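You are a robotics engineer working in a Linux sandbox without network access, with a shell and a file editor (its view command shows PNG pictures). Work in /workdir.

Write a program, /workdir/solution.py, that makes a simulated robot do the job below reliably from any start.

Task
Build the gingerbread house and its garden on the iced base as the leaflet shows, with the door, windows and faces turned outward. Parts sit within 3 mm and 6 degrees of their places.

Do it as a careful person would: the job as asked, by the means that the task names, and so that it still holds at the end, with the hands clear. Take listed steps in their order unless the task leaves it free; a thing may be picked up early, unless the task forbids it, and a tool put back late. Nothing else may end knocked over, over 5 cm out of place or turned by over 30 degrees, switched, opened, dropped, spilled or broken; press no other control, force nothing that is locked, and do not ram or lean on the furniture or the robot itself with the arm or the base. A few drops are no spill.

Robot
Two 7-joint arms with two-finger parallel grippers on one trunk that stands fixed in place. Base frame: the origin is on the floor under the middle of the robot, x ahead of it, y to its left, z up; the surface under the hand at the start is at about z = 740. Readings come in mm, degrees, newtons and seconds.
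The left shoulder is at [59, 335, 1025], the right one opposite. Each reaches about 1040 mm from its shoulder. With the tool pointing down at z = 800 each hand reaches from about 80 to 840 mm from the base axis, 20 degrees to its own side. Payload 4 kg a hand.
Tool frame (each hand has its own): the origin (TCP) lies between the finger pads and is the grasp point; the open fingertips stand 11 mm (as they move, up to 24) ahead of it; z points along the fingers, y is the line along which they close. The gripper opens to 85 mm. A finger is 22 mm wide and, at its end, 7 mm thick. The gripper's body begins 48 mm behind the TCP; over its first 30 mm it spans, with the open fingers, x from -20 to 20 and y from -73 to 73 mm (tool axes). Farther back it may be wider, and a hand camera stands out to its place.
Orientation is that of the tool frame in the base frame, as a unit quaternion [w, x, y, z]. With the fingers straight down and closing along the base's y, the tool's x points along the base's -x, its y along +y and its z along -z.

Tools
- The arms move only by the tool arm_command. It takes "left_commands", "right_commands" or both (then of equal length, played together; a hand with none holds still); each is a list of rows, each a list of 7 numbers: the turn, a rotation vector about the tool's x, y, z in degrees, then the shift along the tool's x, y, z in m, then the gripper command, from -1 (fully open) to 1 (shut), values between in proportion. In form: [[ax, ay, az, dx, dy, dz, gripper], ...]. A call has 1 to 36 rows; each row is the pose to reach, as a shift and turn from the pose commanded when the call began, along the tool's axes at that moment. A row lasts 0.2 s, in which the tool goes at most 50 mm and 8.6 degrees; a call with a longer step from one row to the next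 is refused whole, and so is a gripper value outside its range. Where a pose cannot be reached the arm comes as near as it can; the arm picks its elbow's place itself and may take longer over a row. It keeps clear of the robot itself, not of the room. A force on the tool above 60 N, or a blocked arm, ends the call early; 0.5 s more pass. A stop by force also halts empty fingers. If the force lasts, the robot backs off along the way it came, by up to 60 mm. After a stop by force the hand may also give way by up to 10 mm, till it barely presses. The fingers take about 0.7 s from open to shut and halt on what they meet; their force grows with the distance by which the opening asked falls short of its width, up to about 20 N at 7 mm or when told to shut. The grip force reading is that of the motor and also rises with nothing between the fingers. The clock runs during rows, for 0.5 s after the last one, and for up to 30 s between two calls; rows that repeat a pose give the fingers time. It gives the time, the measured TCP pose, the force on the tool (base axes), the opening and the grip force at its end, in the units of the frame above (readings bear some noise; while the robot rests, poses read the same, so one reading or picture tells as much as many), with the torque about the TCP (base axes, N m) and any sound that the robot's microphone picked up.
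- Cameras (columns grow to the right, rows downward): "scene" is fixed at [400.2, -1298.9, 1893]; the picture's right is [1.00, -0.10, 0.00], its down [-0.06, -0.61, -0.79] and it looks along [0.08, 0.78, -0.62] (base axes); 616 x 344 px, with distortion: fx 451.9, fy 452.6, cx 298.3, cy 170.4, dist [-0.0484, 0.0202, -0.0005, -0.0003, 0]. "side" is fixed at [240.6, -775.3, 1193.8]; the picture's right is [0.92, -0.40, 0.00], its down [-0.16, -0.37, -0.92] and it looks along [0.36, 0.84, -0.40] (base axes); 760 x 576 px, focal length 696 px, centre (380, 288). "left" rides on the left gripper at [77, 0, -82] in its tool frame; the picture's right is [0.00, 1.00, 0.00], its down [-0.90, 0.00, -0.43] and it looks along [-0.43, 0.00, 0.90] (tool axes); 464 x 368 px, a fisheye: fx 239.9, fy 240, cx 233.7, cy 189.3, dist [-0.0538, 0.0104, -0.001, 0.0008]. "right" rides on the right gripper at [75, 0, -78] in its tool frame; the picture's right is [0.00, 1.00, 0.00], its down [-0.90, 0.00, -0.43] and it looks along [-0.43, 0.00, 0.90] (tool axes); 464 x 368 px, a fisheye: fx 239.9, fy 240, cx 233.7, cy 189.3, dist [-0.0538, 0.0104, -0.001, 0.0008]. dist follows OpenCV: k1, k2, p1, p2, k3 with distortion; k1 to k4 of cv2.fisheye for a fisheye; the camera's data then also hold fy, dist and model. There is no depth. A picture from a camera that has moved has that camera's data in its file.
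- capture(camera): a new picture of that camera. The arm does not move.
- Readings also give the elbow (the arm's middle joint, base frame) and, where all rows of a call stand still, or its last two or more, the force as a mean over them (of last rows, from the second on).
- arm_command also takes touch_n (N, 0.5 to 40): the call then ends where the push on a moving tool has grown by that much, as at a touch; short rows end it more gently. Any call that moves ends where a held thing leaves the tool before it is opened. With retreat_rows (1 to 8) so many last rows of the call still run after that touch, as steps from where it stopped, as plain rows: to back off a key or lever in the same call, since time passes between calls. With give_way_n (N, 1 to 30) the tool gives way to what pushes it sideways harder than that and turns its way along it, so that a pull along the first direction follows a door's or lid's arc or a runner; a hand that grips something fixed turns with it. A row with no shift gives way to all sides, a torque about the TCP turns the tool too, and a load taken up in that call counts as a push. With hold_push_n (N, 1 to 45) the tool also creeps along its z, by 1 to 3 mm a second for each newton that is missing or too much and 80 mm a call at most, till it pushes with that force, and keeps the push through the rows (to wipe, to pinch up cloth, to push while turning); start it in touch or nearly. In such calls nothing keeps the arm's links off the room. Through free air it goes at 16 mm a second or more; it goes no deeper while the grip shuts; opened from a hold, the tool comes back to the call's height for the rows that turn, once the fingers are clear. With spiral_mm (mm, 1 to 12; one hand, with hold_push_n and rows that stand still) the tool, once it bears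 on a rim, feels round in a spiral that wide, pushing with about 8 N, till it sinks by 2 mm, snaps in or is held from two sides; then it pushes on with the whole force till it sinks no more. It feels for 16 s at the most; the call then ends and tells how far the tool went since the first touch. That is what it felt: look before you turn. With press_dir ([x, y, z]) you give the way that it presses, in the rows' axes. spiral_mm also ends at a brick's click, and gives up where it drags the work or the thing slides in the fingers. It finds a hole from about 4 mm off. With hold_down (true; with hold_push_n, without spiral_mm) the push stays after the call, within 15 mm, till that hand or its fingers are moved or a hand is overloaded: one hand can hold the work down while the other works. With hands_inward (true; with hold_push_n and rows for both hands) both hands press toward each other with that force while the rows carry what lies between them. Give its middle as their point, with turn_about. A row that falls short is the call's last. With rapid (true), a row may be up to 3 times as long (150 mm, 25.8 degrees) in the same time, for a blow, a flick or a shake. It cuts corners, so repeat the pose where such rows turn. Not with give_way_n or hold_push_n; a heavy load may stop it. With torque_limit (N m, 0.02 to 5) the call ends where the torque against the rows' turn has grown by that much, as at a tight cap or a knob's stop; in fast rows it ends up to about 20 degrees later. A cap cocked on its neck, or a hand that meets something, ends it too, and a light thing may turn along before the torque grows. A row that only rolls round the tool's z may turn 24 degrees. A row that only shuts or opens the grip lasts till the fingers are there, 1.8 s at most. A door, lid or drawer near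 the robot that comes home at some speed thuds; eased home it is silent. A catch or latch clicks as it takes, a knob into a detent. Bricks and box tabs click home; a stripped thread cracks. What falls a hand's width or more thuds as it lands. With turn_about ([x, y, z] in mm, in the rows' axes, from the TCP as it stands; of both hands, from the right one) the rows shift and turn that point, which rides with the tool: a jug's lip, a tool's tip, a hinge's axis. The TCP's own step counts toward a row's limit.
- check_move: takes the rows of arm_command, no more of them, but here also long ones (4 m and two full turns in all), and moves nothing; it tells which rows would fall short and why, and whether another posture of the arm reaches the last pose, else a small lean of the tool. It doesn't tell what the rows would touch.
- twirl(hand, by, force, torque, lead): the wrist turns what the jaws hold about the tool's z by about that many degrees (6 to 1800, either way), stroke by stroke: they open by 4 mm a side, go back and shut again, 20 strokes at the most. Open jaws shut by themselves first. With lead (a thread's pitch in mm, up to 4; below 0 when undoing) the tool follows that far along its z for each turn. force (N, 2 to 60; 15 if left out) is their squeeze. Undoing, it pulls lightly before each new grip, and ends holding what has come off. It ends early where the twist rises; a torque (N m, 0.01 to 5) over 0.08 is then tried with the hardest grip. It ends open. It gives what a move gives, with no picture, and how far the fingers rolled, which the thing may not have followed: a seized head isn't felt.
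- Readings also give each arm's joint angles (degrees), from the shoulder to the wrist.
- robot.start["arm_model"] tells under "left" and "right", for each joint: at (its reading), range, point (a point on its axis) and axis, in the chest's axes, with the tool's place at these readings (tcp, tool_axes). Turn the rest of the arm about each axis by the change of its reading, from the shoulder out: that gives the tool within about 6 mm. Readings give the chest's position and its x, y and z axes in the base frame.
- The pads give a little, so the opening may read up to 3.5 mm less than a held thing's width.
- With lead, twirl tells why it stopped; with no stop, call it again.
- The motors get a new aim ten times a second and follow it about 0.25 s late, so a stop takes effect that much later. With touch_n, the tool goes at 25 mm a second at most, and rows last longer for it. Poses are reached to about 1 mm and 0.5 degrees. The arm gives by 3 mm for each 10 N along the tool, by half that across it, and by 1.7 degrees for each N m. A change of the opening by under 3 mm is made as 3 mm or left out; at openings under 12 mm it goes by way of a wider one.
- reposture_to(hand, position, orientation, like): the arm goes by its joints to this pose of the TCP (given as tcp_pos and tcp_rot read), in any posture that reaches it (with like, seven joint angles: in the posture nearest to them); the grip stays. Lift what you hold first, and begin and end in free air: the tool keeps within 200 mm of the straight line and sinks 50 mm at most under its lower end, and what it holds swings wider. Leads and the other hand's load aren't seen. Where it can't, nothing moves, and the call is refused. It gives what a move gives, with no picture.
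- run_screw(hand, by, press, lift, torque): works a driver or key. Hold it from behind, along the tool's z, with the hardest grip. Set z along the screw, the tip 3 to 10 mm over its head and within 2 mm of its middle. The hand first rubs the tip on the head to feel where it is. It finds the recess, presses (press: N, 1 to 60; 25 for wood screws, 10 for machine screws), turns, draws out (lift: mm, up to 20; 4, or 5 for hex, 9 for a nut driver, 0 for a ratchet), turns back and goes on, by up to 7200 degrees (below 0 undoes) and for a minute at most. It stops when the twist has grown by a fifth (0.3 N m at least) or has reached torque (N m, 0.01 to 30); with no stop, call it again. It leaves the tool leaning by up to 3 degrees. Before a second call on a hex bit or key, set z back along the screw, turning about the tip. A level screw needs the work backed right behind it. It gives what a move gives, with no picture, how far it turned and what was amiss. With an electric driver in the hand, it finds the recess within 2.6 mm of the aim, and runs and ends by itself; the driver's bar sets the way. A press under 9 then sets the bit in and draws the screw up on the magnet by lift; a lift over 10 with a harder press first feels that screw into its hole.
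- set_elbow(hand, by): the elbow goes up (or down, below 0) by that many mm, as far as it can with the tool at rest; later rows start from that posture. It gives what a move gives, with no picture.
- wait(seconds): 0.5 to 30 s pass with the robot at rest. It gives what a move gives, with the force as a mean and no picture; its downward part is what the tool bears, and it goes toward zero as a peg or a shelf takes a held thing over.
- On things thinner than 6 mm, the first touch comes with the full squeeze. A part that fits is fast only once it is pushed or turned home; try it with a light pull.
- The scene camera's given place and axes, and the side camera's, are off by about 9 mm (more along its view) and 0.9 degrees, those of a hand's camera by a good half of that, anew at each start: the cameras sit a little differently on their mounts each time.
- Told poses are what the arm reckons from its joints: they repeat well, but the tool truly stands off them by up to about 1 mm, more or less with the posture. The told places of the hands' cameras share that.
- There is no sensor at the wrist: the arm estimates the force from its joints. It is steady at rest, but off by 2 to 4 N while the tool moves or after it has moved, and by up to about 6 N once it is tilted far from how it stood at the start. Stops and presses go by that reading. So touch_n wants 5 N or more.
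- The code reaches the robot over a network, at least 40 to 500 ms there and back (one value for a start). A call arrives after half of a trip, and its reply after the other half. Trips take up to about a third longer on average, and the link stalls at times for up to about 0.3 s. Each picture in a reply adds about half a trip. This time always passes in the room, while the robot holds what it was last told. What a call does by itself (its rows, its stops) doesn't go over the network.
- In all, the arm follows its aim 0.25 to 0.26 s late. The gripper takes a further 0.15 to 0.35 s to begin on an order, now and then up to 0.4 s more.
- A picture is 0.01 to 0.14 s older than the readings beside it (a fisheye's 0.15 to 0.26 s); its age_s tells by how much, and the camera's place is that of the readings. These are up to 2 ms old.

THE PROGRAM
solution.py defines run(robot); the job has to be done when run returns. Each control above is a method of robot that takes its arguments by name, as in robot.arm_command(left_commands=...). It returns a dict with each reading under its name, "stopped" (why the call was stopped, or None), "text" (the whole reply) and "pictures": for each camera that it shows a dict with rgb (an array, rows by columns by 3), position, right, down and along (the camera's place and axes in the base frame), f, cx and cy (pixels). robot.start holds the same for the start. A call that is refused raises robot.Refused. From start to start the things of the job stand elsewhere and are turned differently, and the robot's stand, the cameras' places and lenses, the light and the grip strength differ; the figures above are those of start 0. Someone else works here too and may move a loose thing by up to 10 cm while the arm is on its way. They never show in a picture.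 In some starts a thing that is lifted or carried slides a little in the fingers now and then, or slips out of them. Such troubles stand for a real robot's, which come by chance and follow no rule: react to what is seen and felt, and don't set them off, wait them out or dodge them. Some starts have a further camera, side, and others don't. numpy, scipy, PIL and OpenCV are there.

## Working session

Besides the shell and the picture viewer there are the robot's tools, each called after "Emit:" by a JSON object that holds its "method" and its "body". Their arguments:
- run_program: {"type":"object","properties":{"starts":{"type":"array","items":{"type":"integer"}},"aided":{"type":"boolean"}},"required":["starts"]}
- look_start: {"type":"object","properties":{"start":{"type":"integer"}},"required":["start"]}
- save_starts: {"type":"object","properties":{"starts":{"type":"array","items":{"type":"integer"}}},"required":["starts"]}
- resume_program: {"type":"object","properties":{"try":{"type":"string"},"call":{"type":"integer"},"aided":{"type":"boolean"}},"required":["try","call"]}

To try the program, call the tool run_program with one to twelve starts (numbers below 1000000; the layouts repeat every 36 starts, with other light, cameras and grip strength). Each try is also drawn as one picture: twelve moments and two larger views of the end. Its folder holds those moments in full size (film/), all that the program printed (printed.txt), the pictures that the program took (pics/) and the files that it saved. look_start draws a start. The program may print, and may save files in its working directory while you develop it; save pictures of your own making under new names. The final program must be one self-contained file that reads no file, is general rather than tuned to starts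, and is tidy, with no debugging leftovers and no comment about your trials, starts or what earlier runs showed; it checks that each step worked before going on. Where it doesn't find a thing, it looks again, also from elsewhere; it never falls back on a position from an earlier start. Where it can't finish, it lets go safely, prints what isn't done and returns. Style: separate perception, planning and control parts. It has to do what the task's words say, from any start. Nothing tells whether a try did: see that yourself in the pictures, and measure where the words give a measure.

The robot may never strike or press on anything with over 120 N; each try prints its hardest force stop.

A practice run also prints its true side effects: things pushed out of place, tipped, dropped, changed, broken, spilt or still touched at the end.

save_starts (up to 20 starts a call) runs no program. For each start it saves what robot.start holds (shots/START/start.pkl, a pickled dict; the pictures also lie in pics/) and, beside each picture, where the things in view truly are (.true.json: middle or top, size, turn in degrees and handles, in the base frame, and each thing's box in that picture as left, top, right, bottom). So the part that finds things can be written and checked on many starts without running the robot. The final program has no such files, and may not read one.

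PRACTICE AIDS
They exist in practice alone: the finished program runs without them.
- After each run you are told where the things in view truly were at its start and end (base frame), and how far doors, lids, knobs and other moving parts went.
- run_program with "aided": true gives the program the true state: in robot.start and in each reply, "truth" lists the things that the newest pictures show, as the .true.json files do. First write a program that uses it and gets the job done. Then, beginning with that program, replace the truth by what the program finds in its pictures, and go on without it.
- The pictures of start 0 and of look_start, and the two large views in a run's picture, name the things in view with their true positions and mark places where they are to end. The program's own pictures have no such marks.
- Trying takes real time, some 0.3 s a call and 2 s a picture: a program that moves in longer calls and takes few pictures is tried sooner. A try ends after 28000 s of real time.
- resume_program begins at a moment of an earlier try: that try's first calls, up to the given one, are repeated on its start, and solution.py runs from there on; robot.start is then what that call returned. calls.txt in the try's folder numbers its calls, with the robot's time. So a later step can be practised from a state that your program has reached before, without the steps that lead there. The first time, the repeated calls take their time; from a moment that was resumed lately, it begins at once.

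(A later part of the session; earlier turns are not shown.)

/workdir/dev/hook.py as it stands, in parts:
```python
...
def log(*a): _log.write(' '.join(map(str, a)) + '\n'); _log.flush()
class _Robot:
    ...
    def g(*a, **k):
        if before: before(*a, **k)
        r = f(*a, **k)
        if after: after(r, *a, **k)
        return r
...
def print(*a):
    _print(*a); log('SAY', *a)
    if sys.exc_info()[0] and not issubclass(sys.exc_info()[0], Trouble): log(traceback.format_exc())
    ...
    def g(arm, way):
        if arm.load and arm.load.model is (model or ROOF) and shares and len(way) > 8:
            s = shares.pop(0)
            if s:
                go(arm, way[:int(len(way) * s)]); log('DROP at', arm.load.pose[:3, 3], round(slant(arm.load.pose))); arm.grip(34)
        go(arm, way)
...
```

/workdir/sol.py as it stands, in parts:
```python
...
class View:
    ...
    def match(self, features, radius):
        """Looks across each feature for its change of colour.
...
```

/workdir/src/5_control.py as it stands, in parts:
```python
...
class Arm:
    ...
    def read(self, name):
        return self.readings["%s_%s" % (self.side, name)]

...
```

```bash
cd /workdir && grep -n "PICK\|PUT\|SAY\|!!\|DONE" runs/071_start139/log.txt | cut -c1-190 | tail -22; n=$(grep -n "PICK.*roof" runs/071_start139/log.txt | sed -n 2p | cut -d: -f1); sed -n "$n,+42p" runs/071_start139/log.txt | cut -c1-215
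```

```text
177:  DONE window gable True est [ 0.3 -1.2 -1.5 -0.2 -0.1 -0.6] true ow gable [1.22 0.49 0.2 ] dyaw 0.2 tilt 0
178:PICK front wall left call 120 cost 0.0 lean 0 hold [  0.    -0.    74.38   0.    -0.   180.  ] cpu 102
189:PUT right wall call 129
204:  DONE right wall True est [ 0.6  2.  -1.4  0.8  0.1 -0.3] true ead wall [1.27 0.16 0.  ] dyaw 0.2 tilt 0
205:PICK rear wall left call 138 cost 0.0 lean 0 hold [-0.    0.   74.38  0.   -0.    0.  ] cpu 106
220:PUT left wall call 153
235:  DONE left wall True est [ 0.5  0.3 -0.4 -0.9  0.3 -0.3] true ead wall [0.63 0.07 0.01] dyaw 0.2 tilt 0
236:PICK first roof right call 162 cost 0.3 lean 0 hold [-0.   -0.   32.21  0.   -0.   90.  ] cpu 110
246:PUT right roof call 172
261:  DONE right roof True est [ 0.6 -0.3 -0.9 -0.   0.7  0.1] true ead roof [-0.15 -0.55  1.12] dyaw 0.2 tilt 40
262:PICK second roof left call 181 cost 1.8 lean 0 hold [ -7.85   0.    33.62 -61.56   0.   169.14] cpu 132
271:PUT left roof call 189
279:PUT old place call 194
280:   !! call 195 arm_command stopped in row 10 (left hand): the held thing left the tool; the commanded pose is now the measured one []
282:SAY Setback: the left arm falls short.
283:PICK second roof right call 195 cost 0.3 lean 0 hold [  -1.48   -2.56   34.16   14.65    8.46 -119.3 ] cpu 165
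293:SAY Setback: the second roof was not in its place.
294:PICK second roof right call 203 cost 1.0 lean 0 hold [  -1.48   -2.56   34.16   14.65    8.46 -119.3 ] cpu 168
301:   !! call 210 arm_command None ['heard: crash']
304:PUT left roof call 211
328:  DONE left roof None est  true ead wall [ 40.4   -0.54 -44.48] dyaw -0.0 tilt 0
329:SAY Stopped: the left roof is not seen in its place. Not done: left roof, gingerbread man, snowman, forked tree, peppermint stick, right fence, left fence, pointed tree, right cane, left
PICK second roof left call 181 cost 1.8 lean 0 hold [ -7.85   0.    33.62 -61.56   0.   169.14] cpu 132
  move 182 right [ 440. -620. 1070.] err [ 1.03 -0.37 -1.1  -0.09  0.12 -0.1 ] F [-0.7, 0.6, 0.4] w 84.8 0.1 j [-27  23  16  73  -6  84  17] tw 0 t 443.7 
  move 183 left [432.88 285.01 828.62] err [ 0.75 -1.47  0.34 -0.23  0.1  -0.04] F [-0.1, 1.1, 2.3] w 35.2 0.1 j [-14  51 -12  85 -10  80 154] tw 148 t 446.9 
  look v184 left t 446.9
  move 185 left [433.09 286.45 813.61] err [ 0.03  0.31 -0.14 -0.14  0.12 -0.04] F [0.6, 0.2, 3.4] w 35.2 0.1 j [-14  53 -12  86 -10  78 155] tw 148 t 448.2 
  move 186 left [433.09 286.45 773.61] err [ 0.63 -0.28  0.11 -0.11  0.02 -0.04] F [-0.2, 1.5, 4.1] w 35.2 0.3 j [-14  57 -11  86 -10  74 156] tw 149 t 451.4 
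  grip 187 left 17.8 19.5 2.5
  move 188 left [432.64 286.1  789.04] err [0.15 0.28 0.38 0.33 0.05 0.24] F [0.4, -1.3, 0.4] w 19.5 2.3 j [-14  55 -11  86 -10  75 156] tw 150 t 484.3 
  move 189 left [604.33 -82.58 893.37] err [ 0.79 -0.5  -0.24  0.04  0.12 -0.09] F [-1.5, 0.0, 0.2] w 19.2 2.3 j [ 43  62  24  34 -20  87  -1] tw -13 t 491.8 
PUT left roof call 189
  move 190 left [604.33 -82.58 893.37] err [ 0.8  -0.28  0.26  0.13 -0.02 -0.09] F [-2.0, 0.2, 0.2] w 19.2 2.5 j [ 43  62  24  33 -20  87  -1] tw -13 t 492.8 
  look v191 left t 492.8
    fit base 1 [-0.16 -0.13  0.   -0.    0.    0.05] 18/54
    measured True second roof true ead roof [0.77 1.41 1.9 ] dyaw -0.1 tilt 27
  move 192 left [607.38 -84.27 894.17] err [-6.99 -1.21 -7.53 -1.14  7.04 -0.55] F [-1.7, -0.1, -1.1] w 19.2 2.0 j [ 37  74  26   2 -27 110  -8] tw -10 t 494.9 
  move 193 left [607.38 -84.27 894.17] err [ -7.18  -1.5  -11.36  -1.08   7.51  -0.08] F [-0.8, 0.9, 1.5] w 19.2 1.2 j [ 38  72  27   5 -27 108  -7] tw -10 t 496.5 
  move 194 left [607.38 -84.27 894.17] err [-7.47 -1.55 -9.36 -1.03  7.26 -0.09] F [0.2, 0.3, -0.7] w 19.2 1.9 j [ 37  74  28   3 -28 110  -7] tw -10 t 497.8 
PUT old place call 194
   !! call 195 arm_command stopped in row 10 (left hand): the held thing left the tool; the commanded pose is now the measured one []
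      text: time_s: 501.8 | left_tcp_pos: [528.1, 78.0, 966.2] | left_tcp_rot: [0.109, 0.716, -0.688, -0.042] | left_ft_force: [-1.7, -0.4, 2.1] | left_ft_torque: [0.14, -0.2, 0.16] | left_gripper_width: 17.9 | left
SAY Setback: the left arm falls short.
PICK second roof right call 195 cost 0.3 lean 0 hold [  -1.48   -2.56   34.16   14.65    8.46 -119.3 ] cpu 165
  move 196 left [ 440.  620. 1070.] err [-0.92 -0.96 -1.86  0.02 -0.18  0.2 ] F [-0.1, 0.8, -0.8] w 17.9 0.0 j [-12  26  42  73 -17  87  83] tw 57 t 506.0 
  reposture left (196, [-12.4, 26.1, 42.1, 73.4, -17.1, 86.9, 83.3]) [-25.7, 23.6, 19.3, 72.7, -7.4, 85.3, 75.0] [ 438.   622.2 1071.7]
  move 198 right [ 536.63   53.29 1012.73] err [-1.46  1.39  2.46 -0.48 -0.13 -0.29] F [-0.2, 0.8, 0.8] w 35.5 0.0 j [ 33  38   0  60 -13  75 -63] tw 73 t 512.2 
  move 199 right [ 536.63   53.29 1012.73] err [-1.13  1.01  1.46 -0.01  0.14  0.16] F [0.1, 0.5, 0.4] w 35.5 0.1 j [ 33  38   0  61 -13  75 -63] tw 73 t 513.2 
  look v200 right t 513.2
  move 201 right [ 440. -620. 1070.] err [ 0.18 -0.55 -0.84  0.18 -0.2  -0.16] F [-0.5, -0.7, 0.4] w 35.5 0.1 j [-20  24  29  73 -12  85 -51] tw 73 t 517.9 
  move 202 left [470.68 218.31 998.21] err [ 1.44 -0.33 -0.05  0.3   0.11 -0.16] F [-1.2, -1.2, 0.7] w 84.8 0.2 j [ 10  14  -7 100   2  59  72] tw 56 t 520.9 
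  look v203 left t 520.9
  locate second roof True [505.39 118.95 753.74] -114.5 0.3 true ead roof [ 0.33 -0.86  3.27] dyaw 0.5 tilt 0
SAY Setback: the second roof was not in its place.
PICK second roof right call 203 cost 1.0 lean 0 hold [  -1.48   -2.56   34.16   14.65    8.46 -119.3 ] cpu 168
  move 204 left [ 440.  620. 1070.] err [-0.03 -0.95 -0.67  0.17 -0.08  0.01] F [-2.2, 0.4, 0.7] w 84.8 0.0 j [-25  23  20  73  -8  85  75] tw 56 t 525.2 
  move 205 right [503.21 121.09 842.89] err [-0.89  1.03  2.48 -0.35 -0.14 -0.19] F [0.1, -1.4, 0.8] w 35.5 0.0 j [  56   57    9   54    6   73 -107] tw 119 t 530.0 
  look v206 right t 530.0
  move 207 right [503.77 120.76 830.15] err [ 0.27  0.4   0.98  0.19 -0.21  0.12] F [-0.7, -1.1, 0.3] w 35.5 0.1 j [  56   58    9   54    6   72 -107] tw 120 t 531.2 
  move 208 right [503.77 120.76 790.15] err [ 0.02 -0.34  0.51  0.09 -0.16  0.12] F [-0.7, -1.6, 1.4] w 35.5 0.0 j [  56   61    9   56    6   68 -108] tw 121 t 534.4 
  grip 209 right 17.8 19.5 4.2
   !! call 210 arm_command None ['heard: crash']
  move 210 right [504.01 120.92 804.55] err [ 0.07  0.11 -0.19  0.07  0.4   0.07] F [-0.5, -1.2, -0.3] w 34.7 20.9 j [  56   60   10   55    6   70 -108] tw 121 t 565.4 
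  move 211 right [606.98 -86.72 889.27] err [ 0.65 -1.09 -1.38 -0.21  0.1   0.15] F [0.9, 0.6, 0.7] w 34.7 21.1 j [  1  62 -25  46  -9  88  12] tw -13 t 570.6 
PUT left roof call 211
```

```bash
cd /workdir && n=$(grep -n "PICK first fence" runs/071_start141/log.txt | sed -n 1p | cut -d: -f1); sed -n "$n,+36p" runs/071_start141/log.txt | cut -c1-215
```

```text
PICK first fence left call 270 cost 3.4 lean 6 hold [-14.57  -0.    36.11 -18.82  -0.   179.01] cpu 165
  move 271 right [ 440. -620. 1070.] err [-0.55 -0.93  0.17 -0.03  0.21 -0.04] F [-1.2, 0.9, -0.5] w 85.2 0.1 j [-48  24 -18  72   7  84 -84] tw 90 t 648.6 
  move 272 left [ 612.77 -192.24  848.61] err [ 0.29  0.46  2.18 -0.18 -0.2   0.03] F [-0.2, -1.7, 0.4] w 30.0 0.0 j [ 32  71 -43  31  37  73  41] tw 48 t 654.4 
  look v273 left t 654.4
    fit first fence 1 [ 0.07  0.04 -0.01  0.43  0.01 -0.03] 40/58
  move 274 left [ 615.69 -191.41  833.68] err [ 0.14 -0.71 -0.03 -0.11  0.07 -0.17] F [-1.4, -1.9, -0.9] w 30.0 0.0 j [ 32  72 -43  32  37  71  40] tw 48 t 655.8 
  move 275 left [ 619.87 -191.55  793.9 ] err [-0.07 -0.05  0.11 -0.11  0.07 -0.17] F [-0.5, 0.0, 0.0] w 30.0 0.0 j [ 31  75 -44  33  40  68  40] tw 48 t 659.0 
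  grip 276 left 23 23.3 0.1
  grip 277 left 8.3 8.4 0.0
  grip 278 left 23 23.3 0.2
   !! call 279 arm_command None ['heard: crash']
  grip 279 left 6.4 7.9 31.6
  move 280 left [ 618.1  -191.46  808.51] err [ 0.51  0.21 -0.11 -0.09  0.06  0.04] F [0.3, 0.7, -3.4] w 7.9 31.2 j [ 31  73 -44  33  39  69  40] tw 48 t 667.9 
  move 281 left [669.42 137.3  813.83] err [-0.18 -0.16 -0.08  0.14  0.07 -0.33] F [0.1, 0.0, -1.3] w 7.9 31.5 j [  5  75 -52  32  43  95 146] tw 155 t 672.6 
PUT left fence call 281
  move 282 left [669.42 137.3  813.83] err [-0.24 -0.16  0.21  0.08  0.08  0.24] F [-0.5, -1.2, -0.3] w 7.9 31.3 j [  5  75 -52  32  43  95 146] tw 155 t 673.7 
  look v283 left t 673.7
    fit base 1 [-0.64  0.14 -0.    0.   -0.    0.06] 59/59
    slid [-8. -0. -8.] true or gable [85.06 66.5  29.49] dyaw -0.3 tilt 0
  move 284 left [661.91 137.82 821.83] err [-0.2   0.07 -0.33  0.07  0.07  0.29] F [0.8, -0.2, -3.7] w 7.9 31.3 j [  4  73 -53  35  43  94 144] tw 155 t 676.0 
  look v285 left t 676.0
    fit base 1 [-0.31  0.28 -0.    0.   -0.    0.08] 64/65
    slid [-8. -0. -8.] true or gable [85.36 67.91 28.94] dyaw -0.3 tilt 0
  move 286 left [654.12 137.23 829.82] err [ 0.31  0.07 -0.46  0.07  0.07  0.37] F [0.0, 0.4, -0.7] w 7.9 31.3 j [  3  72 -55  38  44  94 143] tw 154 t 678.4 
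  look v287 left t 678.4
    fit base 1 [ 0.17 -0.14 -0.    0.   -0.    0.03] 62/69
    slid [-7.5 -0.  -8. ] true or gable [84.72 67.62 28.74] dyaw -0.3 tilt 0
  move 288 left [646.4  136.94 837.82] err [ 0.22 -0.28  0.29 -0.02 -0.16 -0.05] F [0.0, -0.9, -1.7] w 7.9 31.9 j [  2  70 -55  41  43  93 141] tw 153 t 680.8 
  look v289 left t 680.8
    fit base 1 [ 0.02  0.08 -0.    0.   -0.   -0.02] 61/67
    slid [-7.5  0.  -8. ] true or gable [85.07 66.97 29.85] dyaw -0.7 tilt 0
  move 290 left [638.14 146.35 838.82] err [-0.3   0.32  0.02  0.08 -0.17 -0.04] F [0.8, -0.5, -0.5] w 7.9 31.1 j [  0  69 -55  46  43  91 140] tw 153 t 683.4 
  move 291 left [637.93 146.4  823.77] err [-0.62 -0.06  0.31  0.05 -0.11 -0.03] F [-0.5, 0.4, 1.8] w 7.9 30.5 j [  0  70 -55  46  43  90 140] tw 153 t 685.7 
  look v292 left t 685.7
    slid [0. 0. 0.] true or gable [78.17 77.34 44.07] dyaw -0.7 tilt 0
  grip 293 left 15 14.9 0.1
  move 294 left [638.42 146.34 873.73] err [ 0.56 -0.2  -0.2   0.    0.   -0.  ] F [0.8, 1.3, -2.4] w 14.9 0.1 j [  1  67 -55  43  42  95 141] tw 153 t 689.3 
```

```bash
cd /workdir && n=$(grep -n "PICK.*roof" runs/071_start142/log.txt | sed -n 1p | cut -d: -f1); sed -n "$n,+70p" runs/071_start142/log.txt | cut -c1-215; grep -h -A8 "PICK.*fence" runs/063_start120/log.txt | cut -c1-200 | head -24
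```

```text
PICK first roof left call 122 cost 0.5 lean 0 hold [  0.     2.95  34.16 -10.99  10.99  89.51] cpu 75
  move 123 left [ 479.84 -252.84  829.16] err [ 0.6   0.52 -1.15 -0.14 -0.19 -0.35] F [2.9, 2.1, -0.8] w 35.6 0.0 j [ 64  59  17  52  -9  58 -29] tw -46 t 298.1 
  look v124 left t 298.1
  move 125 left [ 480.56 -252.61  814.15] err [ 0.88 -0.27 -0.67 -0.18 -0.19 -0.25] F [0.5, 1.9, 1.9] w 35.6 0.0 j [ 63  60  17  53  -9  56 -29] tw -47 t 299.7 
  move 126 left [ 480.56 -252.61  774.15] err [ 0.91 -0.5  -0.25 -0.19 -0.19 -0.25] F [2.4, 0.7, -0.1] w 35.6 0.1 j [ 63  63  16  54  -9  52 -29] tw -48 t 303.0 
  grip 127 left 17.8 19.6 4.4
  move 128 left [ 480.51 -252.51  789.61] err [ 0.29  0.07 -0.13  0.06  0.3  -0.01] F [2.0, 3.6, -1.3] w 19.6 4.4 j [ 64  62  17  54  -8  53 -29] tw -49 t 320.3 
   !! call 129 arm_command stopped in row 23 (left hand): the held thing left the tool; the commanded pose is now the measured one []
      text: time_s: 325.6 | left_tcp_pos: [490.2, 95.2, 889.9] | left_tcp_rot: [0.337, 0.755, -0.55, -0.12] | left_ft_force: [2.4, -1.9, -2.9] | left_ft_torque: [0.2, 0.61, -0.18] | left_gripper_width: 17.6 | left_f
  move 130 left [357.49  79.28 998.31] err [-0.38  0.08  0.03  0.18 -0.06  0.14] F [1.1, 0.6, -0.1] w 85.2 0.0 j [ 14  12 -30 105   7  58  68] tw 58 t 328.4 
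  look v131 left t 328.4
  locate first roof False [468.91  86.48 863.78] 12.5 39.8 true ead wall [ 39.75   1.14 -71.  ] dyaw 0.5 tilt 0
  move 132 left [470.68 218.31 998.21] err [-0.71 -0.04 -0.33 -0.09  0.3   0.1 ] F [1.1, 0.6, -0.2] w 85.2 0.0 j [  0  15 -19  99   6  60  70] tw 59 t 331.1 
  look v133 left t 331.1
  locate first roof False [468.91  86.48 863.78] 12.5 39.8 true ead wall [ 39.75   1.14 -71.  ] dyaw 0.5 tilt 0
  move 134 left [ 440.  620. 1070.] err [-0.84  0.44 -0.67  0.03 -0.09  0.05] F [-0.4, 1.0, 0.0] w 85.2 0.1 j [-34  23   5  73  -2  84  72] tw 59 t 335.0 
  move 135 right [357.49 -79.28 998.31] err [-0.01  1.39  1.18 -0.36 -0.17 -0.22] F [-1.2, -0.4, 0.7] w 85.2 0.0 j [  25   11  -17  105    4   58 -115] tw 129 t 338.9 
  look v136 right t 338.9
  locate first roof False [468.91  86.48 863.78] 12.5 39.8 true ead wall [ 39.75   1.14 -71.  ] dyaw 0.5 tilt 0
  move 137 right [ 440. -620. 1070.] err [-0.54 -0.3  -1.44  0.11 -0.2  -0.02] F [-0.3, 1.0, 0.8] w 85.2 0.0 j [ -25   24   20   73   -8   84 -110] tw 129 t 343.9 
  move 138 left [648.62 111.88 997.83] err [-0.03  0.02  0.76  0.14 -0.09 -0.01] F [-0.2, 4.0, -0.4] w 85.2 0.0 j [ 14  42 -14  56  10  76  63] tw 59 t 347.6 
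  look v139 left t 347.6
  locate first roof False [468.91  86.48 863.78] 12.5 39.8 true ead wall [ 39.75   1.14 -71.  ] dyaw 0.5 tilt 0
  move 140 left [ 440.  620. 1070.] err [-0.7   0.1  -0.47  0.28 -0.04 -0.22] F [2.8, 1.8, -2.3] w 85.2 0.1 j [-35  23   4  73  -1  84  71] tw 58 t 352.3 
  move 141 right [ 648.62 -111.88  997.83] err [ 0.63  0.74  0.8  -0.04 -0.07 -0.07] F [-1.2, -0.5, -0.2] w 85.2 0.1 j [  20   41    1   56    0   75 -119] tw 129 t 356.2 
  look v142 right t 356.2
  locate first roof False [468.91  86.48 863.78] 12.5 39.8 true ead wall [ 39.75   1.14 -71.  ] dyaw 0.5 tilt 0
  move 143 right [ 470.68 -218.31  998.21] err [ 0.14 -0.1   0.1  -0.07  0.05  0.09] F [-2.1, 0.9, -0.8] w 85.2 0.1 j [  16   14    1  100    0   60 -112] tw 129 t 360.0 
  look v144 right t 360.0
  locate first roof False [468.91  86.48 863.78] 12.5 39.8 true ead wall [ 39.75   1.14 -71.  ] dyaw 0.5 tilt 0
  move 145 right [ 440. -620. 1070.] err [ 0.16 -0.2  -1.13  0.   -0.23  0.14] F [-2.1, 0.0, 0.0] w 85.2 0.0 j [ -23   24   24   73   -9   85 -109] tw 129 t 364.6 
  move 146 left [392.41 395.03 998.48] err [ 0.69  0.65 -1.4  -0.3   0.07  0.11] F [0.9, 1.9, 0.0] w 85.2 0.0 j [-21   4 -10 112   0  58  77] tw 58 t 366.8 
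  look v147 left t 366.8
  locate first roof False [468.91  86.48 863.78] 12.5 39.8 true ead wall [ 39.75   1.14 -71.  ] dyaw 0.5 tilt 0
  move 148 left [646.98 377.61 997.88] err [-0.09  0.5   0.31  0.23 -0.1  -0.15] F [-0.2, 2.2, -0.4] w 85.2 0.0 j [-10  36  -9  67   6  71  66] tw 58 t 369.8 
  look v149 left t 369.8
  locate first roof True [510.7  120.88 741.8 ] 102.5 0.2 true ead roof [-21.81  -7.38  46.29] dyaw 0.5 tilt 41
SAY Setback: the first roof slipped out of the hand.
PICK second roof left call 149 cost 0.9 lean 0 hold [ -4.8    2.77  34.57  -7.07 -26.38 -29.44] cpu 97
  move 150 left [414.92 345.19 829.57] err [-0.7   0.04 -0.52  0.15  0.04 -0.09] F [2.6, 1.3, -2.0] w 35.6 0.1 j [ -3  41  11  98 -16  69  -7] tw -30 t 375.5 
  look v151 left t 375.5
  move 152 left [414.28 344.69 814.56] err [-0.2  -0.33  0.11  0.08  0.01  0.  ] F [1.3, -0.8, -0.8] w 35.6 0.0 j [ -3  43  11  99 -16  66  -7] tw -30 t 377.1 
  move 153 left [414.28 344.69 774.56] err [ 0.03  0.03 -0.35  0.07  0.01  0.  ] F [0.5, -0.4, -1.0] w 35.6 0.0 j [ -4  47  10  99 -18  62  -6] tw -30 t 380.4 
  grip 154 left 17.8 19.2 3.9
  move 155 left [414.46 344.84 790.06] err [-0.47 -0.24  0.36  0.02  0.12  0.01] F [0.3, -0.4, -2.1] w 19.2 3.4 j [ -4  46  10  99 -17  63  -6] tw -30 t 404.5 
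  move 156 left [341.53  55.79 892.69] err [ 0.57 -0.29 -1.26 -0.16  0.14 -0.02] F [1.8, 3.2, -1.8] w 19.2 4.1 j [ 65  27   8 107  19  55 -57] tw -76 t 408.8 
PUT left roof call 156
  move 157 left [341.53  55.79 892.69] err [ 0.54 -0.62 -0.94 -0.27  0.15 -0.03] F [1.9, 3.5, -1.9] w 19.2 3.5 j [ 65  27   8 107  19  55 -57] tw -76 t 409.9 
  look v158 left t 409.9
    fit base 1 [-0.22  0.06 -0.    0.   -0.    0.05] 59/102
    measured True second roof true ead roof [-0.08  0.33  1.82] dyaw 0.3 tilt 40
  move 159 left [345.4   56.1  888.72] err [ 0.39 -0.23 -0.22  0.11 -0.04 -0.28] F [1.5, 2.1, -1.4] w 19.2 4.1 j [ 65  28   8 106  19  55 -57] tw -76 t 411.6 
  move 160 left [356.07  58.35 875.67] err [-0.27 -0.08 -0.22  0.08  0.   -0.07] F [1.0, 2.4, -2.0] w 19.2 3.3 j [ 63  30   9 106  20  53 -56] tw -76 t 413.9 
  look v161 left t 413.9
    measured True second roof true ead roof [-0.22  0.22  1.69] dyaw 0.4 tilt 40
  grip 162 left 27.2 27.2 0.1
  move 163 left [324.36  51.72 914.2 ] err [-0.22 -0.13 -0.57  0.01  0.11 -0.02] F [2.5, 2.9, -2.1] w 27.2 0.0 j [ 67  25   8 106  19  60 -58] tw -76 t 417.8 
  move 164 left [347.68  64.3  961.37] err [-0.98  0.06  0.03  0.02  0.2   0.04] F [0.5, 4.1, -1.4] w 85.2 0.0 j [ 26  14 -27 110  18  53 100] tw 91 t 424.9 
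  look v165 left t 424.9
    fit base 1 [ 0.48 -0.19  0.    0.   -0.   -0.04] 83/107
    measured True second roof true ead roof [-0.74  0.33  1.71] dyaw 0.5 tilt 40
  DONE left roof True est [ 1.  -0.2 -0.1  0.1  1.   0.1] true ead roof [0.45 0.04 1.63] dyaw 0.5 tilt 40
SAY Setback: the right roof is out of reach.
SAY Setback: the right roof is out of reach.
SAY Setback: the right roof is out of reach.
SAY Setback: the right roof is out of reach.
SAY Setback: the right roof is out of reach.
SAY Setback: the right roof is out of reach.
SAY Stopped: the right roof is out of reach. Not done: right roof, gingerbread man, snowman, forked tree, peppermint stick, right fence, left fence, pointed tree, right cane, left cane.
  move 166 left [ 500.  210. 1160.] err [-0.88  0.25  0.94  0.24 -0.05 -0.08] F [1.3, 0.9, -0.9] w 85.2 0.0 j [  3  22 -20  60   7  99 150] tw 145 t 457.5 
  move 168 right [ 500. -210. 1160.] err [ 0.92  0.47  1.28 -0.08 -0.   -0.07] F [-1.3, -0.6, -0.6] w 85.2 0.0 j [ -9  26 -45  60  18 101 142] tw -145 t 467.5 
PICK second fence right call 338 cost 0.3 lean 0 hold [ -2.57   0.    36.11   0.   -12.     0.  ] cpu 229
  move 339 right [ 630.47 -299.47  849.1 ] err [-0.55  1.4  -1.02  0.01  0.07  0.03] F [1.0, 2.8, -1.2] w 23.1 0.1 j [ -3  49 -24  74  34  65  67] tw -68 t 881.3 
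  look v340 right t 881.3
    fit second fence 1 [ 0.01  0.01 -0.   -0.18  0.   -0.01] 51/51
  move 341 right [ 631.   -298.82  834.1 ] err [ 0.18  0.33  0.15 -0.06 -0.02  0.16] F [1.4, 2.8, 0.4] w 23.1 0.1 j [ -3  50 -24  76  34  63  66] tw -67 t 883.0 
  move 342 right [ 631.   -298.82  794.1 ] err [ 0.38  0.37  0.41 -0.07 -0.03  0.01] F [2.1, 0.1, 0.4] w 23.1 0.1 j [ -2  53 -22  77  36  59  64] tw -64 t 886.2 
   !! call 343 arm_command None ['heard: crash']
  grip 343 right 6.4 9.6 22.2
  move 344 right [ 631.41 -298.49  808.82] err [ 0.48  0.27 -0.1  -0.04 -0.01  0.16] F [2.8, 0.8, -1.7] w 9.6 22.5 j [ -2  52 -23  76  35  60  65] tw -65 t 890.4 
```

View /workdir/runs/071_start142/film.png

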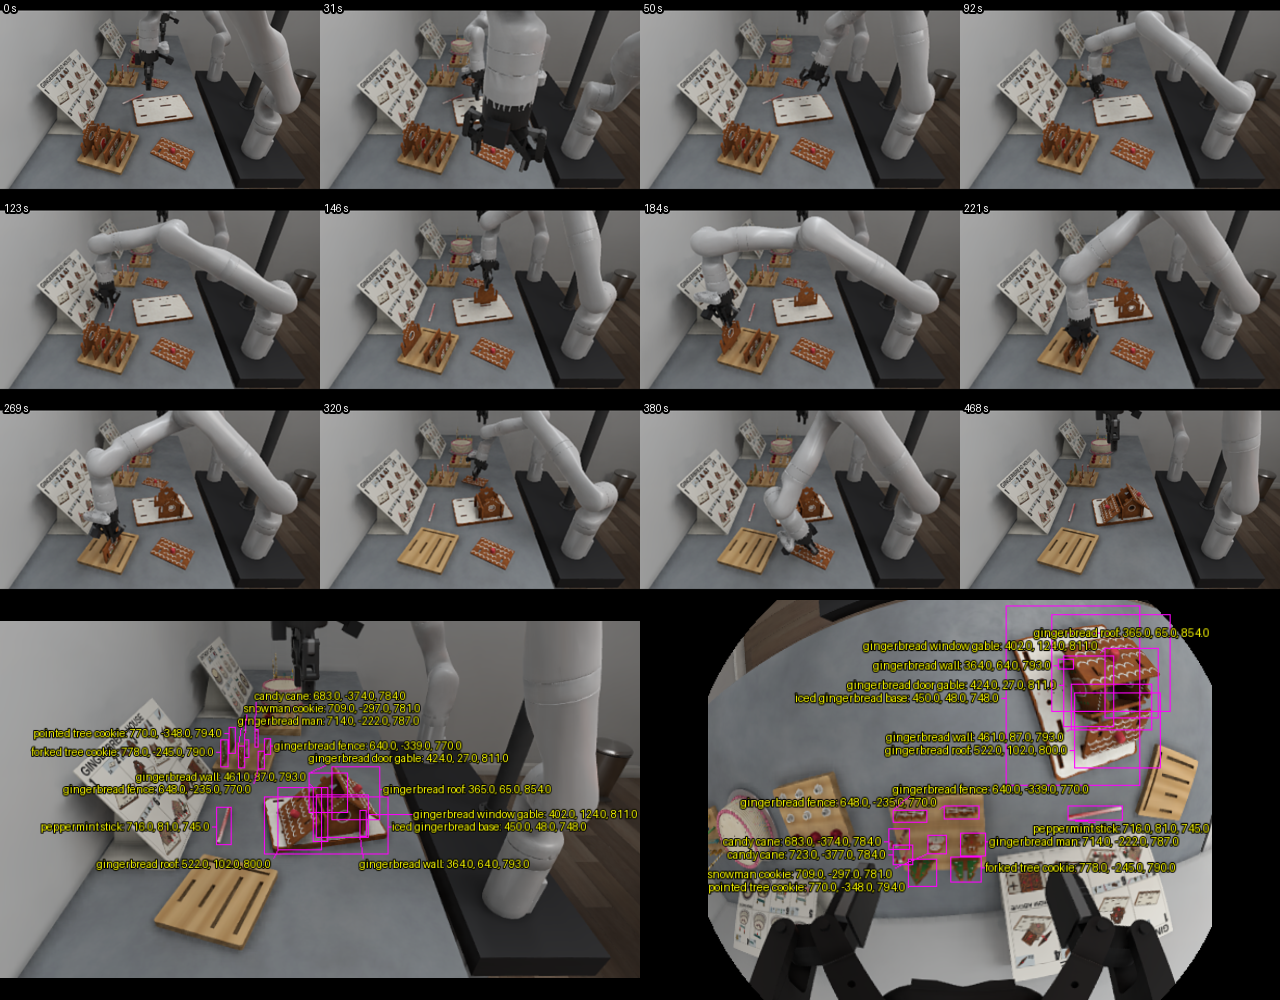

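```bash
cd /workdir && ls -t dev/m_*.py | head -5; cat $(ls -t dev/m_*.py | grep -v "m_res\|m_all" | head -1); ls -d runs/06[4-8]*; cat dev/t94.py; python dev/t94.py | tail -30
```

```text
dev/m_res.py
dev/m_cfg.py
dev/m_grip.py
dev/m_prep.py
dev/m_x.py
TRIALS, SPAN, METHODS = 70, 2.5, [(6.4,)]
runs/064_start120
runs/065_start120
runs/066_start120
runs/067_start120
runs/068_start130
runs/068_start132
"""grip statistics"""
import glob,re,sys,collections,pickle
import numpy as np
rows=[]
for d in sorted(glob.glob('runs/0[3-9]*')):
    try: L=open(d+'/log.txt').read().split('\n')
    except: continue
    part=None; prev=None
    for i,l in enumerate(L):
        if l.startswith('PICK'): part=' '.join(l.split()[1:3]); hold=l[l.index('hold'):]
        m=re.match(r'\s*grip (\d+) (\w+) ([\d.]+) ([\d.]+) ([\d.]+)',l)
        if m:
            rows.append((d[5:],part,m[2],float(m[3]),float(m[4]),float(m[5]),'crash' in L[i-1],hold if part else ''))
pickle.dump(rows,open('dev/grips.pkl','wb'))
if __name__=='__main__':
    R=[r for r in rows if r[0]>='045']
    for lo,hi,name in ((6.1,6.45,'cookie'),(6.9,7.3,'stick'),(17.4,17.85,'knob'),(24.2,24.55,'cane')):
        a=np.array([r[3:6] for r in R if lo<r[3]<hi]); print(name,len(a),'force pct',np.percentile(a[:,2],[0,2,5,10,25,50,75,90,95,98,99.5,100]).round(1),'width',np.percentile(a[:,1],[0,5,25,50,75,95,100]).round(1))
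    a=np.array([r[3:6] for r in R if 6.1<r[3]<6.45])
    print(np.histogram(a[:,2],np.arange(0,25,1))[0])
    for k in (15,17,23,24,35,41):
        a=np.array([r[4]-r[3] for r in R if abs(r[3]-k)<0.1])
        if len(a): print('open',k,len(a),np.percentile(a,[0,2,10,25,50,75,90,98,100]).round(1))
    print([r[:6] for r in rows if r[6]])
    print([r[1:6] for r in rows if r[0]=='063_start120' and r[3]<7])
cookie 812 force pct [ 0.   0.   0.1  0.1  1.   2.1  3.1  3.8  4.5  5.2  6.6 31.6] width [ 6.6  6.7  6.8  6.9  7.2  7.3 11.3]
stick 138 force pct [ 0.   0.   0.   0.1  5.4  7.4 13.6 20.6 22.1 23.1 23.6 23.7] width [ 6.   6.4  9.1  9.3  9.6  9.7 10. ]
knob 131 force pct [ 0.   0.1  0.1  3.1  4.4  5.8  7.2  8.6 10.1 11.7 12.3 12.9] width [17.5 18.  19.5 19.8 20.  20.3 20.5]
cane 135 force pct [ 4.   4.3  4.6  4.9  6.1  7.   9.  10.4 10.8 12.  13.  13.1] width [27.1 27.1 27.2 27.2 27.3 27.4 27.7]
[190 177 219 153  48  17   5   0   0   0   0   0   0   0   0   0   0   0
   0   0   0   0   1   0]
open 15 492 [-0.7 -0.3 -0.3 -0.3 -0.2 -0.2 -0.1  0.   0.3]
open 17 127 [-0.7 -0.7 -0.3 -0.2  0.1  0.2  0.3  0.7  1. ]
open 23 506 [-0.7 -0.4 -0.3 -0.2 -0.2  0.2  0.2  0.6  0.8]
open 24 26 [-0.4 -0.4 -0.1 -0.1  0.   0.   0.3  0.4  0.4]
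open 35 135 [-0.3 -0.3 -0.3 -0.2  0.2  0.6  0.7  0.7  0.7]
[('051_start105', 'window gable', 'left', 6.4, 8.0, 31.2), ('063_start120', 'second fence', 'right', 6.4, 9.6, 22.2), ('071_start141', 'first fence', 'left', 6.4, 7.9, 31.6)]
[('door gable', 'left', 6.4, 7.2, 0.3), ('door gable', 'left', 6.33, 7.2, 3.9), ('window gable', 'left', 6.4, 7.2, 4.2), ('rear wall', 'left', 6.4, 7.2, 0.1), ('rear wall', 'left', 6.33, 6.9, 1.9), ('front wall', 'left', 6.4, 7.2, 5.1), ('gingerbread man', 'right', 6.4, 6.9, 1.0), ('gingerbread man', 'right', 6.33, 6.9, 3.6), ('snowman right', 'right', 6.4, 7.2, 5.0), ('forked tree', 'right', 6.4, 6.9, 1.7), ('forked tree', 'right', 6.33, 6.9, 3.6), ('second fence', 'right', 6.4, 9.6, 22.2)]
```

```bash
cd /workdir && for r in runs/06[4-8]*; do echo == $r; grep -c grip $r/log.txt; grep -B12 -A1 "crash" $r/log.txt | grep -v "look\|fit" | cut -c1-150 | tail -14; done
```

```text
== runs/064_start120
== runs/065_start120
== runs/066_start120
== runs/067_start120
== runs/068_start130
6
== runs/068_start132
6
TRIAL second_fence 0 1.13 0 -1.5 6.8 5.4 1.3
TRIAL second_fence 0 0.77 0 -1.1 6.8 5.6 1.4
TRIAL second_fence 0 -0.34 0 0.4 6.8 5.8 1.3
TRIAL second_fence 0 1.84 0 -3.0 6.8 5.3 1.4
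TRIAL second_fence 0 0.66 0 -1.2 7.2 0.0 1.4
TRIAL second_fence 0 1.55 0 -1.2 6.8 0.8 1.4
TRIAL second_fence 0 -0.79 0 -0.5 6.8 3.8 1.4
TRIAL second_fence 0 0.22 0 -0.8 6.8 4.2 1.4
TRIAL second_fence 0 -1.52 0 -0.7 6.8 5.3 1.4
TRIAL second_fence 0 2.48 0 -2.6 7.2 5.5 1.4
TRIAL second_fence 0 -1.28 0 -0.2 6.8 5.6 1.5
TRIAL second_fence 0 -1.22 0 -0.6 6.8 5.7 1.4
   !! call 269 arm_command None ['heard: crash']
TRIAL second_fence 0 -2.13 1 -0.5 8.5 37.0 1.8grep: runs/064_start120/log.txt: No such file or directory
grep: runs/064_start120/log.txt: No such file or directory
grep: runs/065_start120/log.txt: No such file or directory
grep: runs/065_start120/log.txt: No such file or directory
grep: runs/066_start120/log.txt: No such file or directory
grep: runs/066_start120/log.txt: No such file or directory
grep: runs/067_start120/log.txt: No such file or directory
grep: runs/067_start120/log.txt: No such file or directory
```

```bash
cd /workdir && cat dev/m_grip.py dev/m_prep.py; grep -c TRIAL runs/068_*/log.txt; grep TRIAL runs/068_start132/log.txt | awk '{print $2}' | uniq -c;  grep TRIAL runs/068_start130/log.txt | awk '{print $2}' | uniq -c; for r in runs/06[4-7]*; do echo == $r; ls $r; cat $r/printed.txt | cut -c1-400 | head -20; done
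```

```text
def main(robot):
    b = begin(robot)
    b.survey()
    rng = np.random.default_rng(1)
    Arm.grasp = lambda arm, hold: True
    for name in ("first fence", "second fence", "gingerbread man", "snowman", "front wall", "rear wall", "door gable"):
        part = b.scene[name]; parent, local = part.parent, part.local
        picks = [p for p in picks_for(b.scene, part) if p.hold.by_faces and p.lean == 0]
        if not picks: continue
        pick = min(picks, key=lambda p: p.cost)
        try: b.pick(pick)
        except Trouble as t: log('skip', name, t); continue
        arm = b.arms[pick.side]; arm.load = None; part.parent, part.local = parent, local
        y = 0.0
        for k in range(TRIALS):
            to = rng.uniform(-SPAN, SPAN)
            arm.send([np.zeros(6), np.array([0, to - y, 0, 0, 0, 0.0]), np.array([0, to - y, 0, 0, 0, 0.0])]); y = to
            way = METHODS[k % len(METHODS)]; out = []
            for w in way:
                t = G['r'].t; arm.asked = w; arm.send([np.zeros(6)] * 2)
                out += [arm.opening, arm.read('finger_force'), round(G['r'].t - t, 1)]
                broke = 'crash' in arm.readings['text']
                if broke: break
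            log('TRIAL', name.replace(' ', '_'), k % len(METHODS), round(y, 2), int(broke), round(float(np.array(arm.read('ft_force')) @ arm.pose[:3, 1]), 1), *out)
            arm.asked = 23
            if broke: break
        arm.grip(23); arm.shift([UP * 50], 10)
def main(robot):
    b = begin(robot); b.open_steps = lambda: []; b.build()
runs/068_start130/log.txt:420
runs/068_start132/log.txt:392
     70 first_fence
     42 second_fence
     70 gingerbread_man
     70 snowman
     70 front_wall
     70 door_gable
     70 first_fence
     70 second_fence
     70 gingerbread_man
     70 snowman
     70 front_wall
     70 door_gable
== runs/064_start120
calls.txt
film
film.png
printed.txt
solution.py
886.2 23.1 [2.1, 0.1, 0.4]
8.0 887.7 8.7 0.0 [2.2, 0.0, 0.1] [0.02, 0.3, 0.15] False
23 889.2 22.8 0.0 [2.0, 0.0, 0.4] [0.04, 0.26, 0.15] False
7.4 890.6 7.2 0.0 [2.1, 0.1, 0.3] [0.01, 0.29, 0.16] False
23 892.1 23.1 0.1 [2.2, 0.2, 0.3] [0.0, 0.3, 0.16] False
7.0 893.6 7.2 0.5 [1.6, 0.3, 0.1] [-0.01, 0.33, 0.14] False
23 895.2 23.1 0.1 [2.4, 0.1, -0.2] [0.03, 0.33, 0.13] False
6.7 896.7 6.9 2.9 [2.0, -0.1, 0.2] [0.07, 0.32, 0.11] False
23 898.2 22.8 0.0 [2.4, 0.3, 0.1] [0.04, 0.29, 0.11] False
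6.4 899.6 7.2 4.2 [2.0, 0.2, -0.7] [0.02, 0.27, 0.1] False
23 901.1 22.8 0.1 [2.1, 0.1, -0.5] [0.03, 0.25, 0.1] False
6.4 902.8 6.9 4.9 [2.4, -0.1, -0.8] [0.08, 0.34, 0.11] False
23 904.2 22.8 0.0 [2.6, 0.1, -0.6] [0.06, 0.34, 0.11] False
6.4 905.7 6.9 5.3 [2.8, 0.0, -0.6] [0.07, 0.36, 0.1] False
== runs/065_start120
calls.txt
film
film.png
printed.txt
solution.py
886.2 23.1 [2.1, 0.1, 0.4]
6.4 888.4 9.6 22.2 [2.4, 0.5, 0.4] [-0.06, 0.26, 0.08] True
23 889.9 23.7 0.0 [2.1, 0.5, 0.2] [-0.06, 0.22, 0.1] False
== runs/066_start120
calls.txt
film
film.png
printed.txt
solution.py
886.2 23.1 [2.1, 0.1, 0.4]
6.6 888.4 9.6 22.2 [2.4, 0.5, 0.4] [-0.06, 0.26, 0.08] True
23 889.9 23.7 0.0 [2.1, 0.5, 0.2] [-0.06, 0.22, 0.1] False
6.4 891.5 7.5 31.8 [1.5, 1.4, 2.3] [-0.04, 0.23, -0.05] False
== runs/067_start120
calls.txt
film
film.png
printed.txt
solution.py
886.2 23.1 [2.1, 0.1, 0.4]
23 887.3 23.1 0.0 [2.0, 0.1, 0.3] [0.01, 0.28, 0.16] False
19 888.6 19.2 0.0 [2.1, 0.1, 0.4] [0.02, 0.29, 0.15] False
23 889.6 23.1 0.0 [2.0, 0.1, 0.1] [0.01, 0.27, 0.15] False
6.4 891.1 7.2 0.7 [1.2, 0.0, 0.3] [0.01, 0.28, 0.18] False
```

```bash
cd /workdir && python - <<'E'
import numpy as np, collections
for r in ('068_start130','068_start132'):
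    R=[l.split() for l in open('runs/%s/log.txt'%r) if l.startswith('TRIAL')]
    a=np.array([[float(x) for x in l[3:]] for l in R])
    print(r)
    for d in sorted(set(a[:,5])):
        s=a[a[:,5]==d]; print('  dur',d,len(s),'force',np.percentile(s[:,4],[0,25,50,75,100]),'w',np.percentile(s[:,3],[0,50,100]))
    for n in dict.fromkeys(l[1] for l in R):
        s=a[[l[1]==n for l in R]]; print('  ',n,np.percentile(s[:,4],[0,10,25,50,75,90,100]), 'Fy vs y', np.polyfit(s[:,0],s[:,2],1).round(2), s[:,2].std().round(2))
E
grep -n -B3 -A3 "^ *343\|^343" runs/063_start120/calls.txt | cut -c1-260 | head -12; grep -B3 -A2 "^ *279" runs/071_start141/calls.txt | cut -c1-260
```

```text
068_start130
  dur 1.3 2 force [2.3  2.65 3.   3.35 3.7 ] w [6.9 6.9 6.9]
  dur 1.4 131 force [0.7 2.9 3.1 3.3 4.1] w [6.9 6.9 7.1]
  dur 1.5 209 force [1.5 2.9 3.1 3.3 4. ] w [6.9 6.9 7.6]
  dur 1.6 42 force [2.3 2.8 3.1 3.4 4. ] w [6.9 6.9 7.1]
  dur 1.7 25 force [2.4 2.7 3.1 3.4 3.9] w [6.9 6.9 7.1]
  dur 1.8 4 force [2.6  3.05 3.25 3.3  3.3 ] w [6.9 7.  7.1]
  dur 1.9 7 force [2.3  2.55 2.8  2.95 3.  ] w [6.9 6.9 7.1]
   first_fence [0.7   2.7   3.    3.3   3.475 3.61  4.   ] Fy vs y [-0.78 -0.98] 1.36
   second_fence [2.3   2.89  3.025 3.25  3.5   3.7   3.9  ] Fy vs y [-0.72  0.56] 1.19
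   gingerbread_man [2.  2.7 2.8 3.  3.2 3.4 3.9] Fy vs y [-0.3   0.75] 0.76
   snowman [2.1 2.5 2.8 3.2 3.4 3.7 4.1] Fy vs y [-0.45  0.48] 0.85
   front_wall [1.5 2.6 2.9 3.1 3.3 3.5 4. ] Fy vs y [-0.6   0.55] 1.35
   door_gable [2.   2.49 2.7  2.9  3.   3.2  3.6 ] Fy vs y [-0.16 -0.21] 0.62
068_start132
  dur 1.2 4 force [3.    4.575 5.2   5.45  5.9  ] w [6.8 7.  7.2]
  dur 1.3 77 force [0.8 4.8 5.2 5.6 6.1] w [6.8 6.8 7.2]
  dur 1.4 235 force [0.  4.8 5.3 5.6 6.8] w [6.8 6.8 7.5]
  dur 1.5 23 force [4.3  4.85 5.2  5.35 5.7 ] w [6.8 6.8 7.2]
  dur 1.6 38 force [3.7 4.9 5.4 5.6 6. ] w [6.8 6.8 7.5]
  dur 1.7 6 force [4.6   4.825 5.35  5.8   6.3  ] w [6.8 7.2 7.2]
  dur 1.8 8 force [ 1.1    4.65   4.75   5.075 37.   ] w [6.8 6.8 8.5]
  dur 1.9 1 force [4.2 4.2 4.2 4.2 4.2] w [7.2 7.2 7.2]
   first_fence [3.    5.09  5.3   5.6   5.875 6.02  6.5  ] Fy vs y [-0.61  1.04] 1.24
   second_fence [ 0.     0.85   4.625  5.4    5.6    5.89  37.   ] Fy vs y [-0.52 -0.9 ] 1.06
   gingerbread_man [1.1 4.6 4.8 5.  5.3 5.5 5.7] Fy vs y [-0.31 -0.94] 1.15
   snowman [4.4  4.89 5.2  5.5  5.7  5.91 6.3 ] Fy vs y [-0.46 -1.61] 1.26
   front_wall [1.2   4.7   5.025 5.4   5.7   6.    6.8  ] Fy vs y [-0.86  0.79] 1.61
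   door_gable [3.7   4.1   4.425 4.6   4.8   4.91  6.7  ] Fy vs y [-0.5  -0.71] 1.13
340-340 881.5 s capture
341-341 883.0 s arm_command
342-342 886.2 s arm_command
343:343 888.4 s arm_command
344-344 890.4 s arm_command
345-345 895.7 s arm_command
346-346 896.9 s arm_command
276 660.3 s arm_command
277 661.8 s arm_command
278 663.2 s arm_command
279 665.0 s arm_command
280 667.9 s arm_command
281 672.6 s arm_command
```

```bash
cd /workdir && cat > dev/t96.py <<'E'
import glob,re,sys,collections
import numpy as np
rows=[]
for d in sorted(glob.glob('runs/0[4-9]*')):
    try: L=open(d+'/log.txt').read().split('\n')
    except: continue
    cur=None
    for i,l in enumerate(L):
        if l.startswith('PICK'):
            m=re.match(r'PICK (.*) (left|right) call (\d+) cost \S+ lean (\S+) hold \[(.*)\]',l)
            h=np.array(m[5].split(),float); cur=dict(run=d[5:],part=m[1],side=m[2],lean=float(m[4]),h=h,g=[]); rows.append(cur)
        m=re.match(r'\s*grip (\d+) (\w+) ([\d.]+) ([\d.]+) ([\d.]+)',l)
        if m and cur is not None and 6.0<float(m[3])<6.45: cur['g'].append((float(m[4]),float(m[5])))
        if l.startswith('PUT'): cur=None
rows=[r for r in rows if r['g'] and r['run']>='045']
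def rep(name,R):
    if not R: return
    f=np.array([r['g'][0][1] for r in R]); s=[r['g'][1][1] for r in R if len(r['g'])>1]
    print('%-22s n=%3d first<1.7: %2.0f%%  <0.6: %2.0f%% closings %.2f second<1.7: %d/%d'%(name,len(R),100*(f<1.7).mean(),100*(f<0.6).mean(),np.mean([len(r['g']) for r in R]),sum(x<1.7 for x in s),len(s)))
rep('before',[r for r in rows if r['run']<'069']); rep('preclose',[r for r in rows if r['run']>='069'])
for p in sorted({r['part'].split()[-1] for r in rows}): rep(p,[r for r in rows if r['part'].endswith(p)])
for l in (0,3,6): rep('lean %d'%l,[r for r in rows if abs(r['lean'])==l])
for s in ('left','right'): rep(s,[r for r in rows if r['side']==s])
for run in dict.fromkeys(r['run'] for r in rows if r['run']>='063'):
    print(run,' '.join(r['side'][0]+':'+'/'.join('%.1f'%g[1] for g in r['g']) for r in rows if r['run']==run))
E
python dev/t96.py; grep "TRIAL second_fence" runs/068_start132/log.txt | awk '{print $4,$7,$8,$9}' | sort -n | tr '\n' '|'
```

```text
before                 n=429 first<1.7: 46%  <0.6: 25% closings 1.63 second<1.7: 53/208
preclose               n= 65 first<1.7: 51%  <0.6: 29% closings 1.72 second<1.7: 9/35
fence                  n= 93 first<1.7: 54%  <0.6: 27% closings 1.71 second<1.7: 12/51
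gable                  n=114 first<1.7: 40%  <0.6: 21% closings 1.64 second<1.7: 16/53
man                    n= 99 first<1.7: 45%  <0.6: 26% closings 1.60 second<1.7: 12/45
snowman                n= 50 first<1.7: 44%  <0.6: 26% closings 1.54 second<1.7: 4/22
tree                   n= 80 first<1.7: 48%  <0.6: 26% closings 1.66 second<1.7: 11/40
wall                   n=108 first<1.7: 48%  <0.6: 29% closings 1.62 second<1.7: 11/54
lean 0                 n=383 first<1.7: 48%  <0.6: 27% closings 1.64 second<1.7: 44/192
lean 3                 n= 68 first<1.7: 41%  <0.6: 24% closings 1.63 second<1.7: 12/28
lean 6                 n= 43 first<1.7: 49%  <0.6: 21% closings 1.67 second<1.7: 6/23
left                   n=237 first<1.7: 43%  <0.6: 24% closings 1.61 second<1.7: 28/111
right                  n=257 first<1.7: 50%  <0.6: 28% closings 1.67 second<1.7: 34/132
063_start108 l:3.2 l:3.3 l:0.1/2.1 l:0.1/2.0 r:1.4/3.1 r:2.4 r:3.6 r:1.6/3.0 l:4.0 r:0.0/0.8/3.1
063_start120 l:0.3/3.9 l:4.2 l:0.1/1.9 l:5.1 r:1.0/3.6 r:5.0 r:1.7/3.6 r:22.2
063_start125 l:2.4 l:1.1/1.4/2.0 l:0.2/1.8 l:0.9/1.2/2.0 r:0.6/1.9 r:3.3 r:2.1 r:2.0 r:1.8 r:0.0/1.7/1.9
063_start130 l:1.7/3.1 l:0.1/1.0/2.6 l:2.0 l:0.4/2.7 r:2.6 r:0.7/2.4 r:4.5
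063_start131 l:2.0 l:0.3/1.8 l:2.5 l:2.5 r:2.6 r:0.3/2.1 r:2.5 r:2.3 l:1.5/2.5
063_start132 l:4.3 l:4.1 l:5.1 l:3.1 r:0.0/1.6/3.4 r:0.7/3.6 r:0.3/3.8 r:0.0/3.1 l:0.5/0.7/2.9 r:6.1
063_start133 l:0.2/0.6/1.8 l:0.8/0.8/2.3 l:0.9/1.7/2.4 l:0.0/2.5 r:0.0/0.0/1.5/2.1 r:2.1 r:2.1 r:1.2/1.7/2.3
063_start134 l:0.6/0.9/3.2 l:2.5 l:2.2 l:2.5 r:2.4 r:3.8 r:0.1/1.8 r:0.7/1.4/3.0 r:0.0/1.9 r:1.3/2.8
063_start135 l:0.0/1.8
069_start130 r:1.0/2.8
070_start135 l:0.1/0.9/1.5/1.5/1.8
071_start136 l:0.1/3.1 l:0.2/2.6 l:0.1/1.2/3.1 l:2.9 r:3.9 r:2.2 r:0.8/3.3 r:2.2
071_start137 l:5.1 l:0.0/2.9 l:0.4/3.2 l:0.8/2.2 r:4.7 r:0.0/2.0 r:0.6/3.1 r:4.3 r:1.4/3.5 r:4.2
071_start138 l:3.7 l:0.0/2.2 l:2.3 l:2.1 r:0.7/2.5 r:3.5 r:0.3/2.1 r:1.1/2.7
071_start139 l:1.7/2.1 l:1.2/1.5/1.8 l:1.9 l:0.4/1.4/2.7
071_start140 l:3.2 l:3.4 l:1.5/2.0 l:2.5 r:0.1/1.6/2.0 r:1.8 r:2.4 r:1.6/2.3 r:1.0/2.4 r:1.6/2.4
071_start141 l:0.1/1.1/3.5 l:0.1/0.9/2.5 l:4.2 l:2.8 r:2.2 r:2.2 r:4.4 r:0.0/0.8/2.5 l:31.6
071_start142 l:1.4/2.0 l:0.1/1.1/1.6/2.9 l:3.4 l:3.0
071_start143 l:1.7/3.1 l:4.0 l:1.3/2.8 l:0.3/2.2 r:3.1 r:4.0 r:0.1/1.9 r:0.2/2.4 r:0.2/2.0 r:3.8
-2.47 7.2 6.0 1.6|-2.38 6.8 4.2 1.4|-2.19 6.8 5.4 1.4|-2.13 8.5 37.0 1.8|-1.97 7.2 5.5 1.6|-1.75 6.8 5.9 1.6|-1.68 6.8 5.3 1.4|-1.61 6.8 5.2 1.6|-1.52 6.8 5.3 1.4|-1.44 7.2 4.6 1.4|-1.28 6.8 5.6 1.5|-1.27 7.2 1.3 1.3|-1.22 6.8 5.7 1.4|-1.19 6.8 5.1 1.2|-0.92 6.8 5.2 1.3|-0.79 6.8 3.8 1.4|-0.62 6.8 5.5 1.4|-0.6 6.8 5.6 1.4|-0.52 6.8 5.4 1.4|-0.39 6.8 6.1 1.4|-0.39 7.2 0.1 1.4|-0.34 6.8 5.8 1.3|-0.09 6.8 6.0 1.4|0.22 6.8 4.2 1.4|0.45 6.8 0.8 1.3|0.66 7.2 0.0 1.4|0.67 6.8 5.8 1.4|0.77 6.8 5.6 1.4|0.8 7.2 0.0 1.4|0.87 6.8 4.7 1.4|0.96 6.8 5.6 1.4|1.13 6.8 5.4 1.3|1.34 7.2 2.8 1.4|1.55 6.8 0.8 1.4|1.63 6.8 5.4 1.4|1.63 6.8 5.6 1.4|1.66 6.8 5.4 1.5|1.84 6.8 5.3 1.4|1.93 6.8 5.4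 1.3|1.97 6.8 5.6 1.4|2.1 6.8 5.3 1.5|2.48 7.2 5.5 1.4|
```

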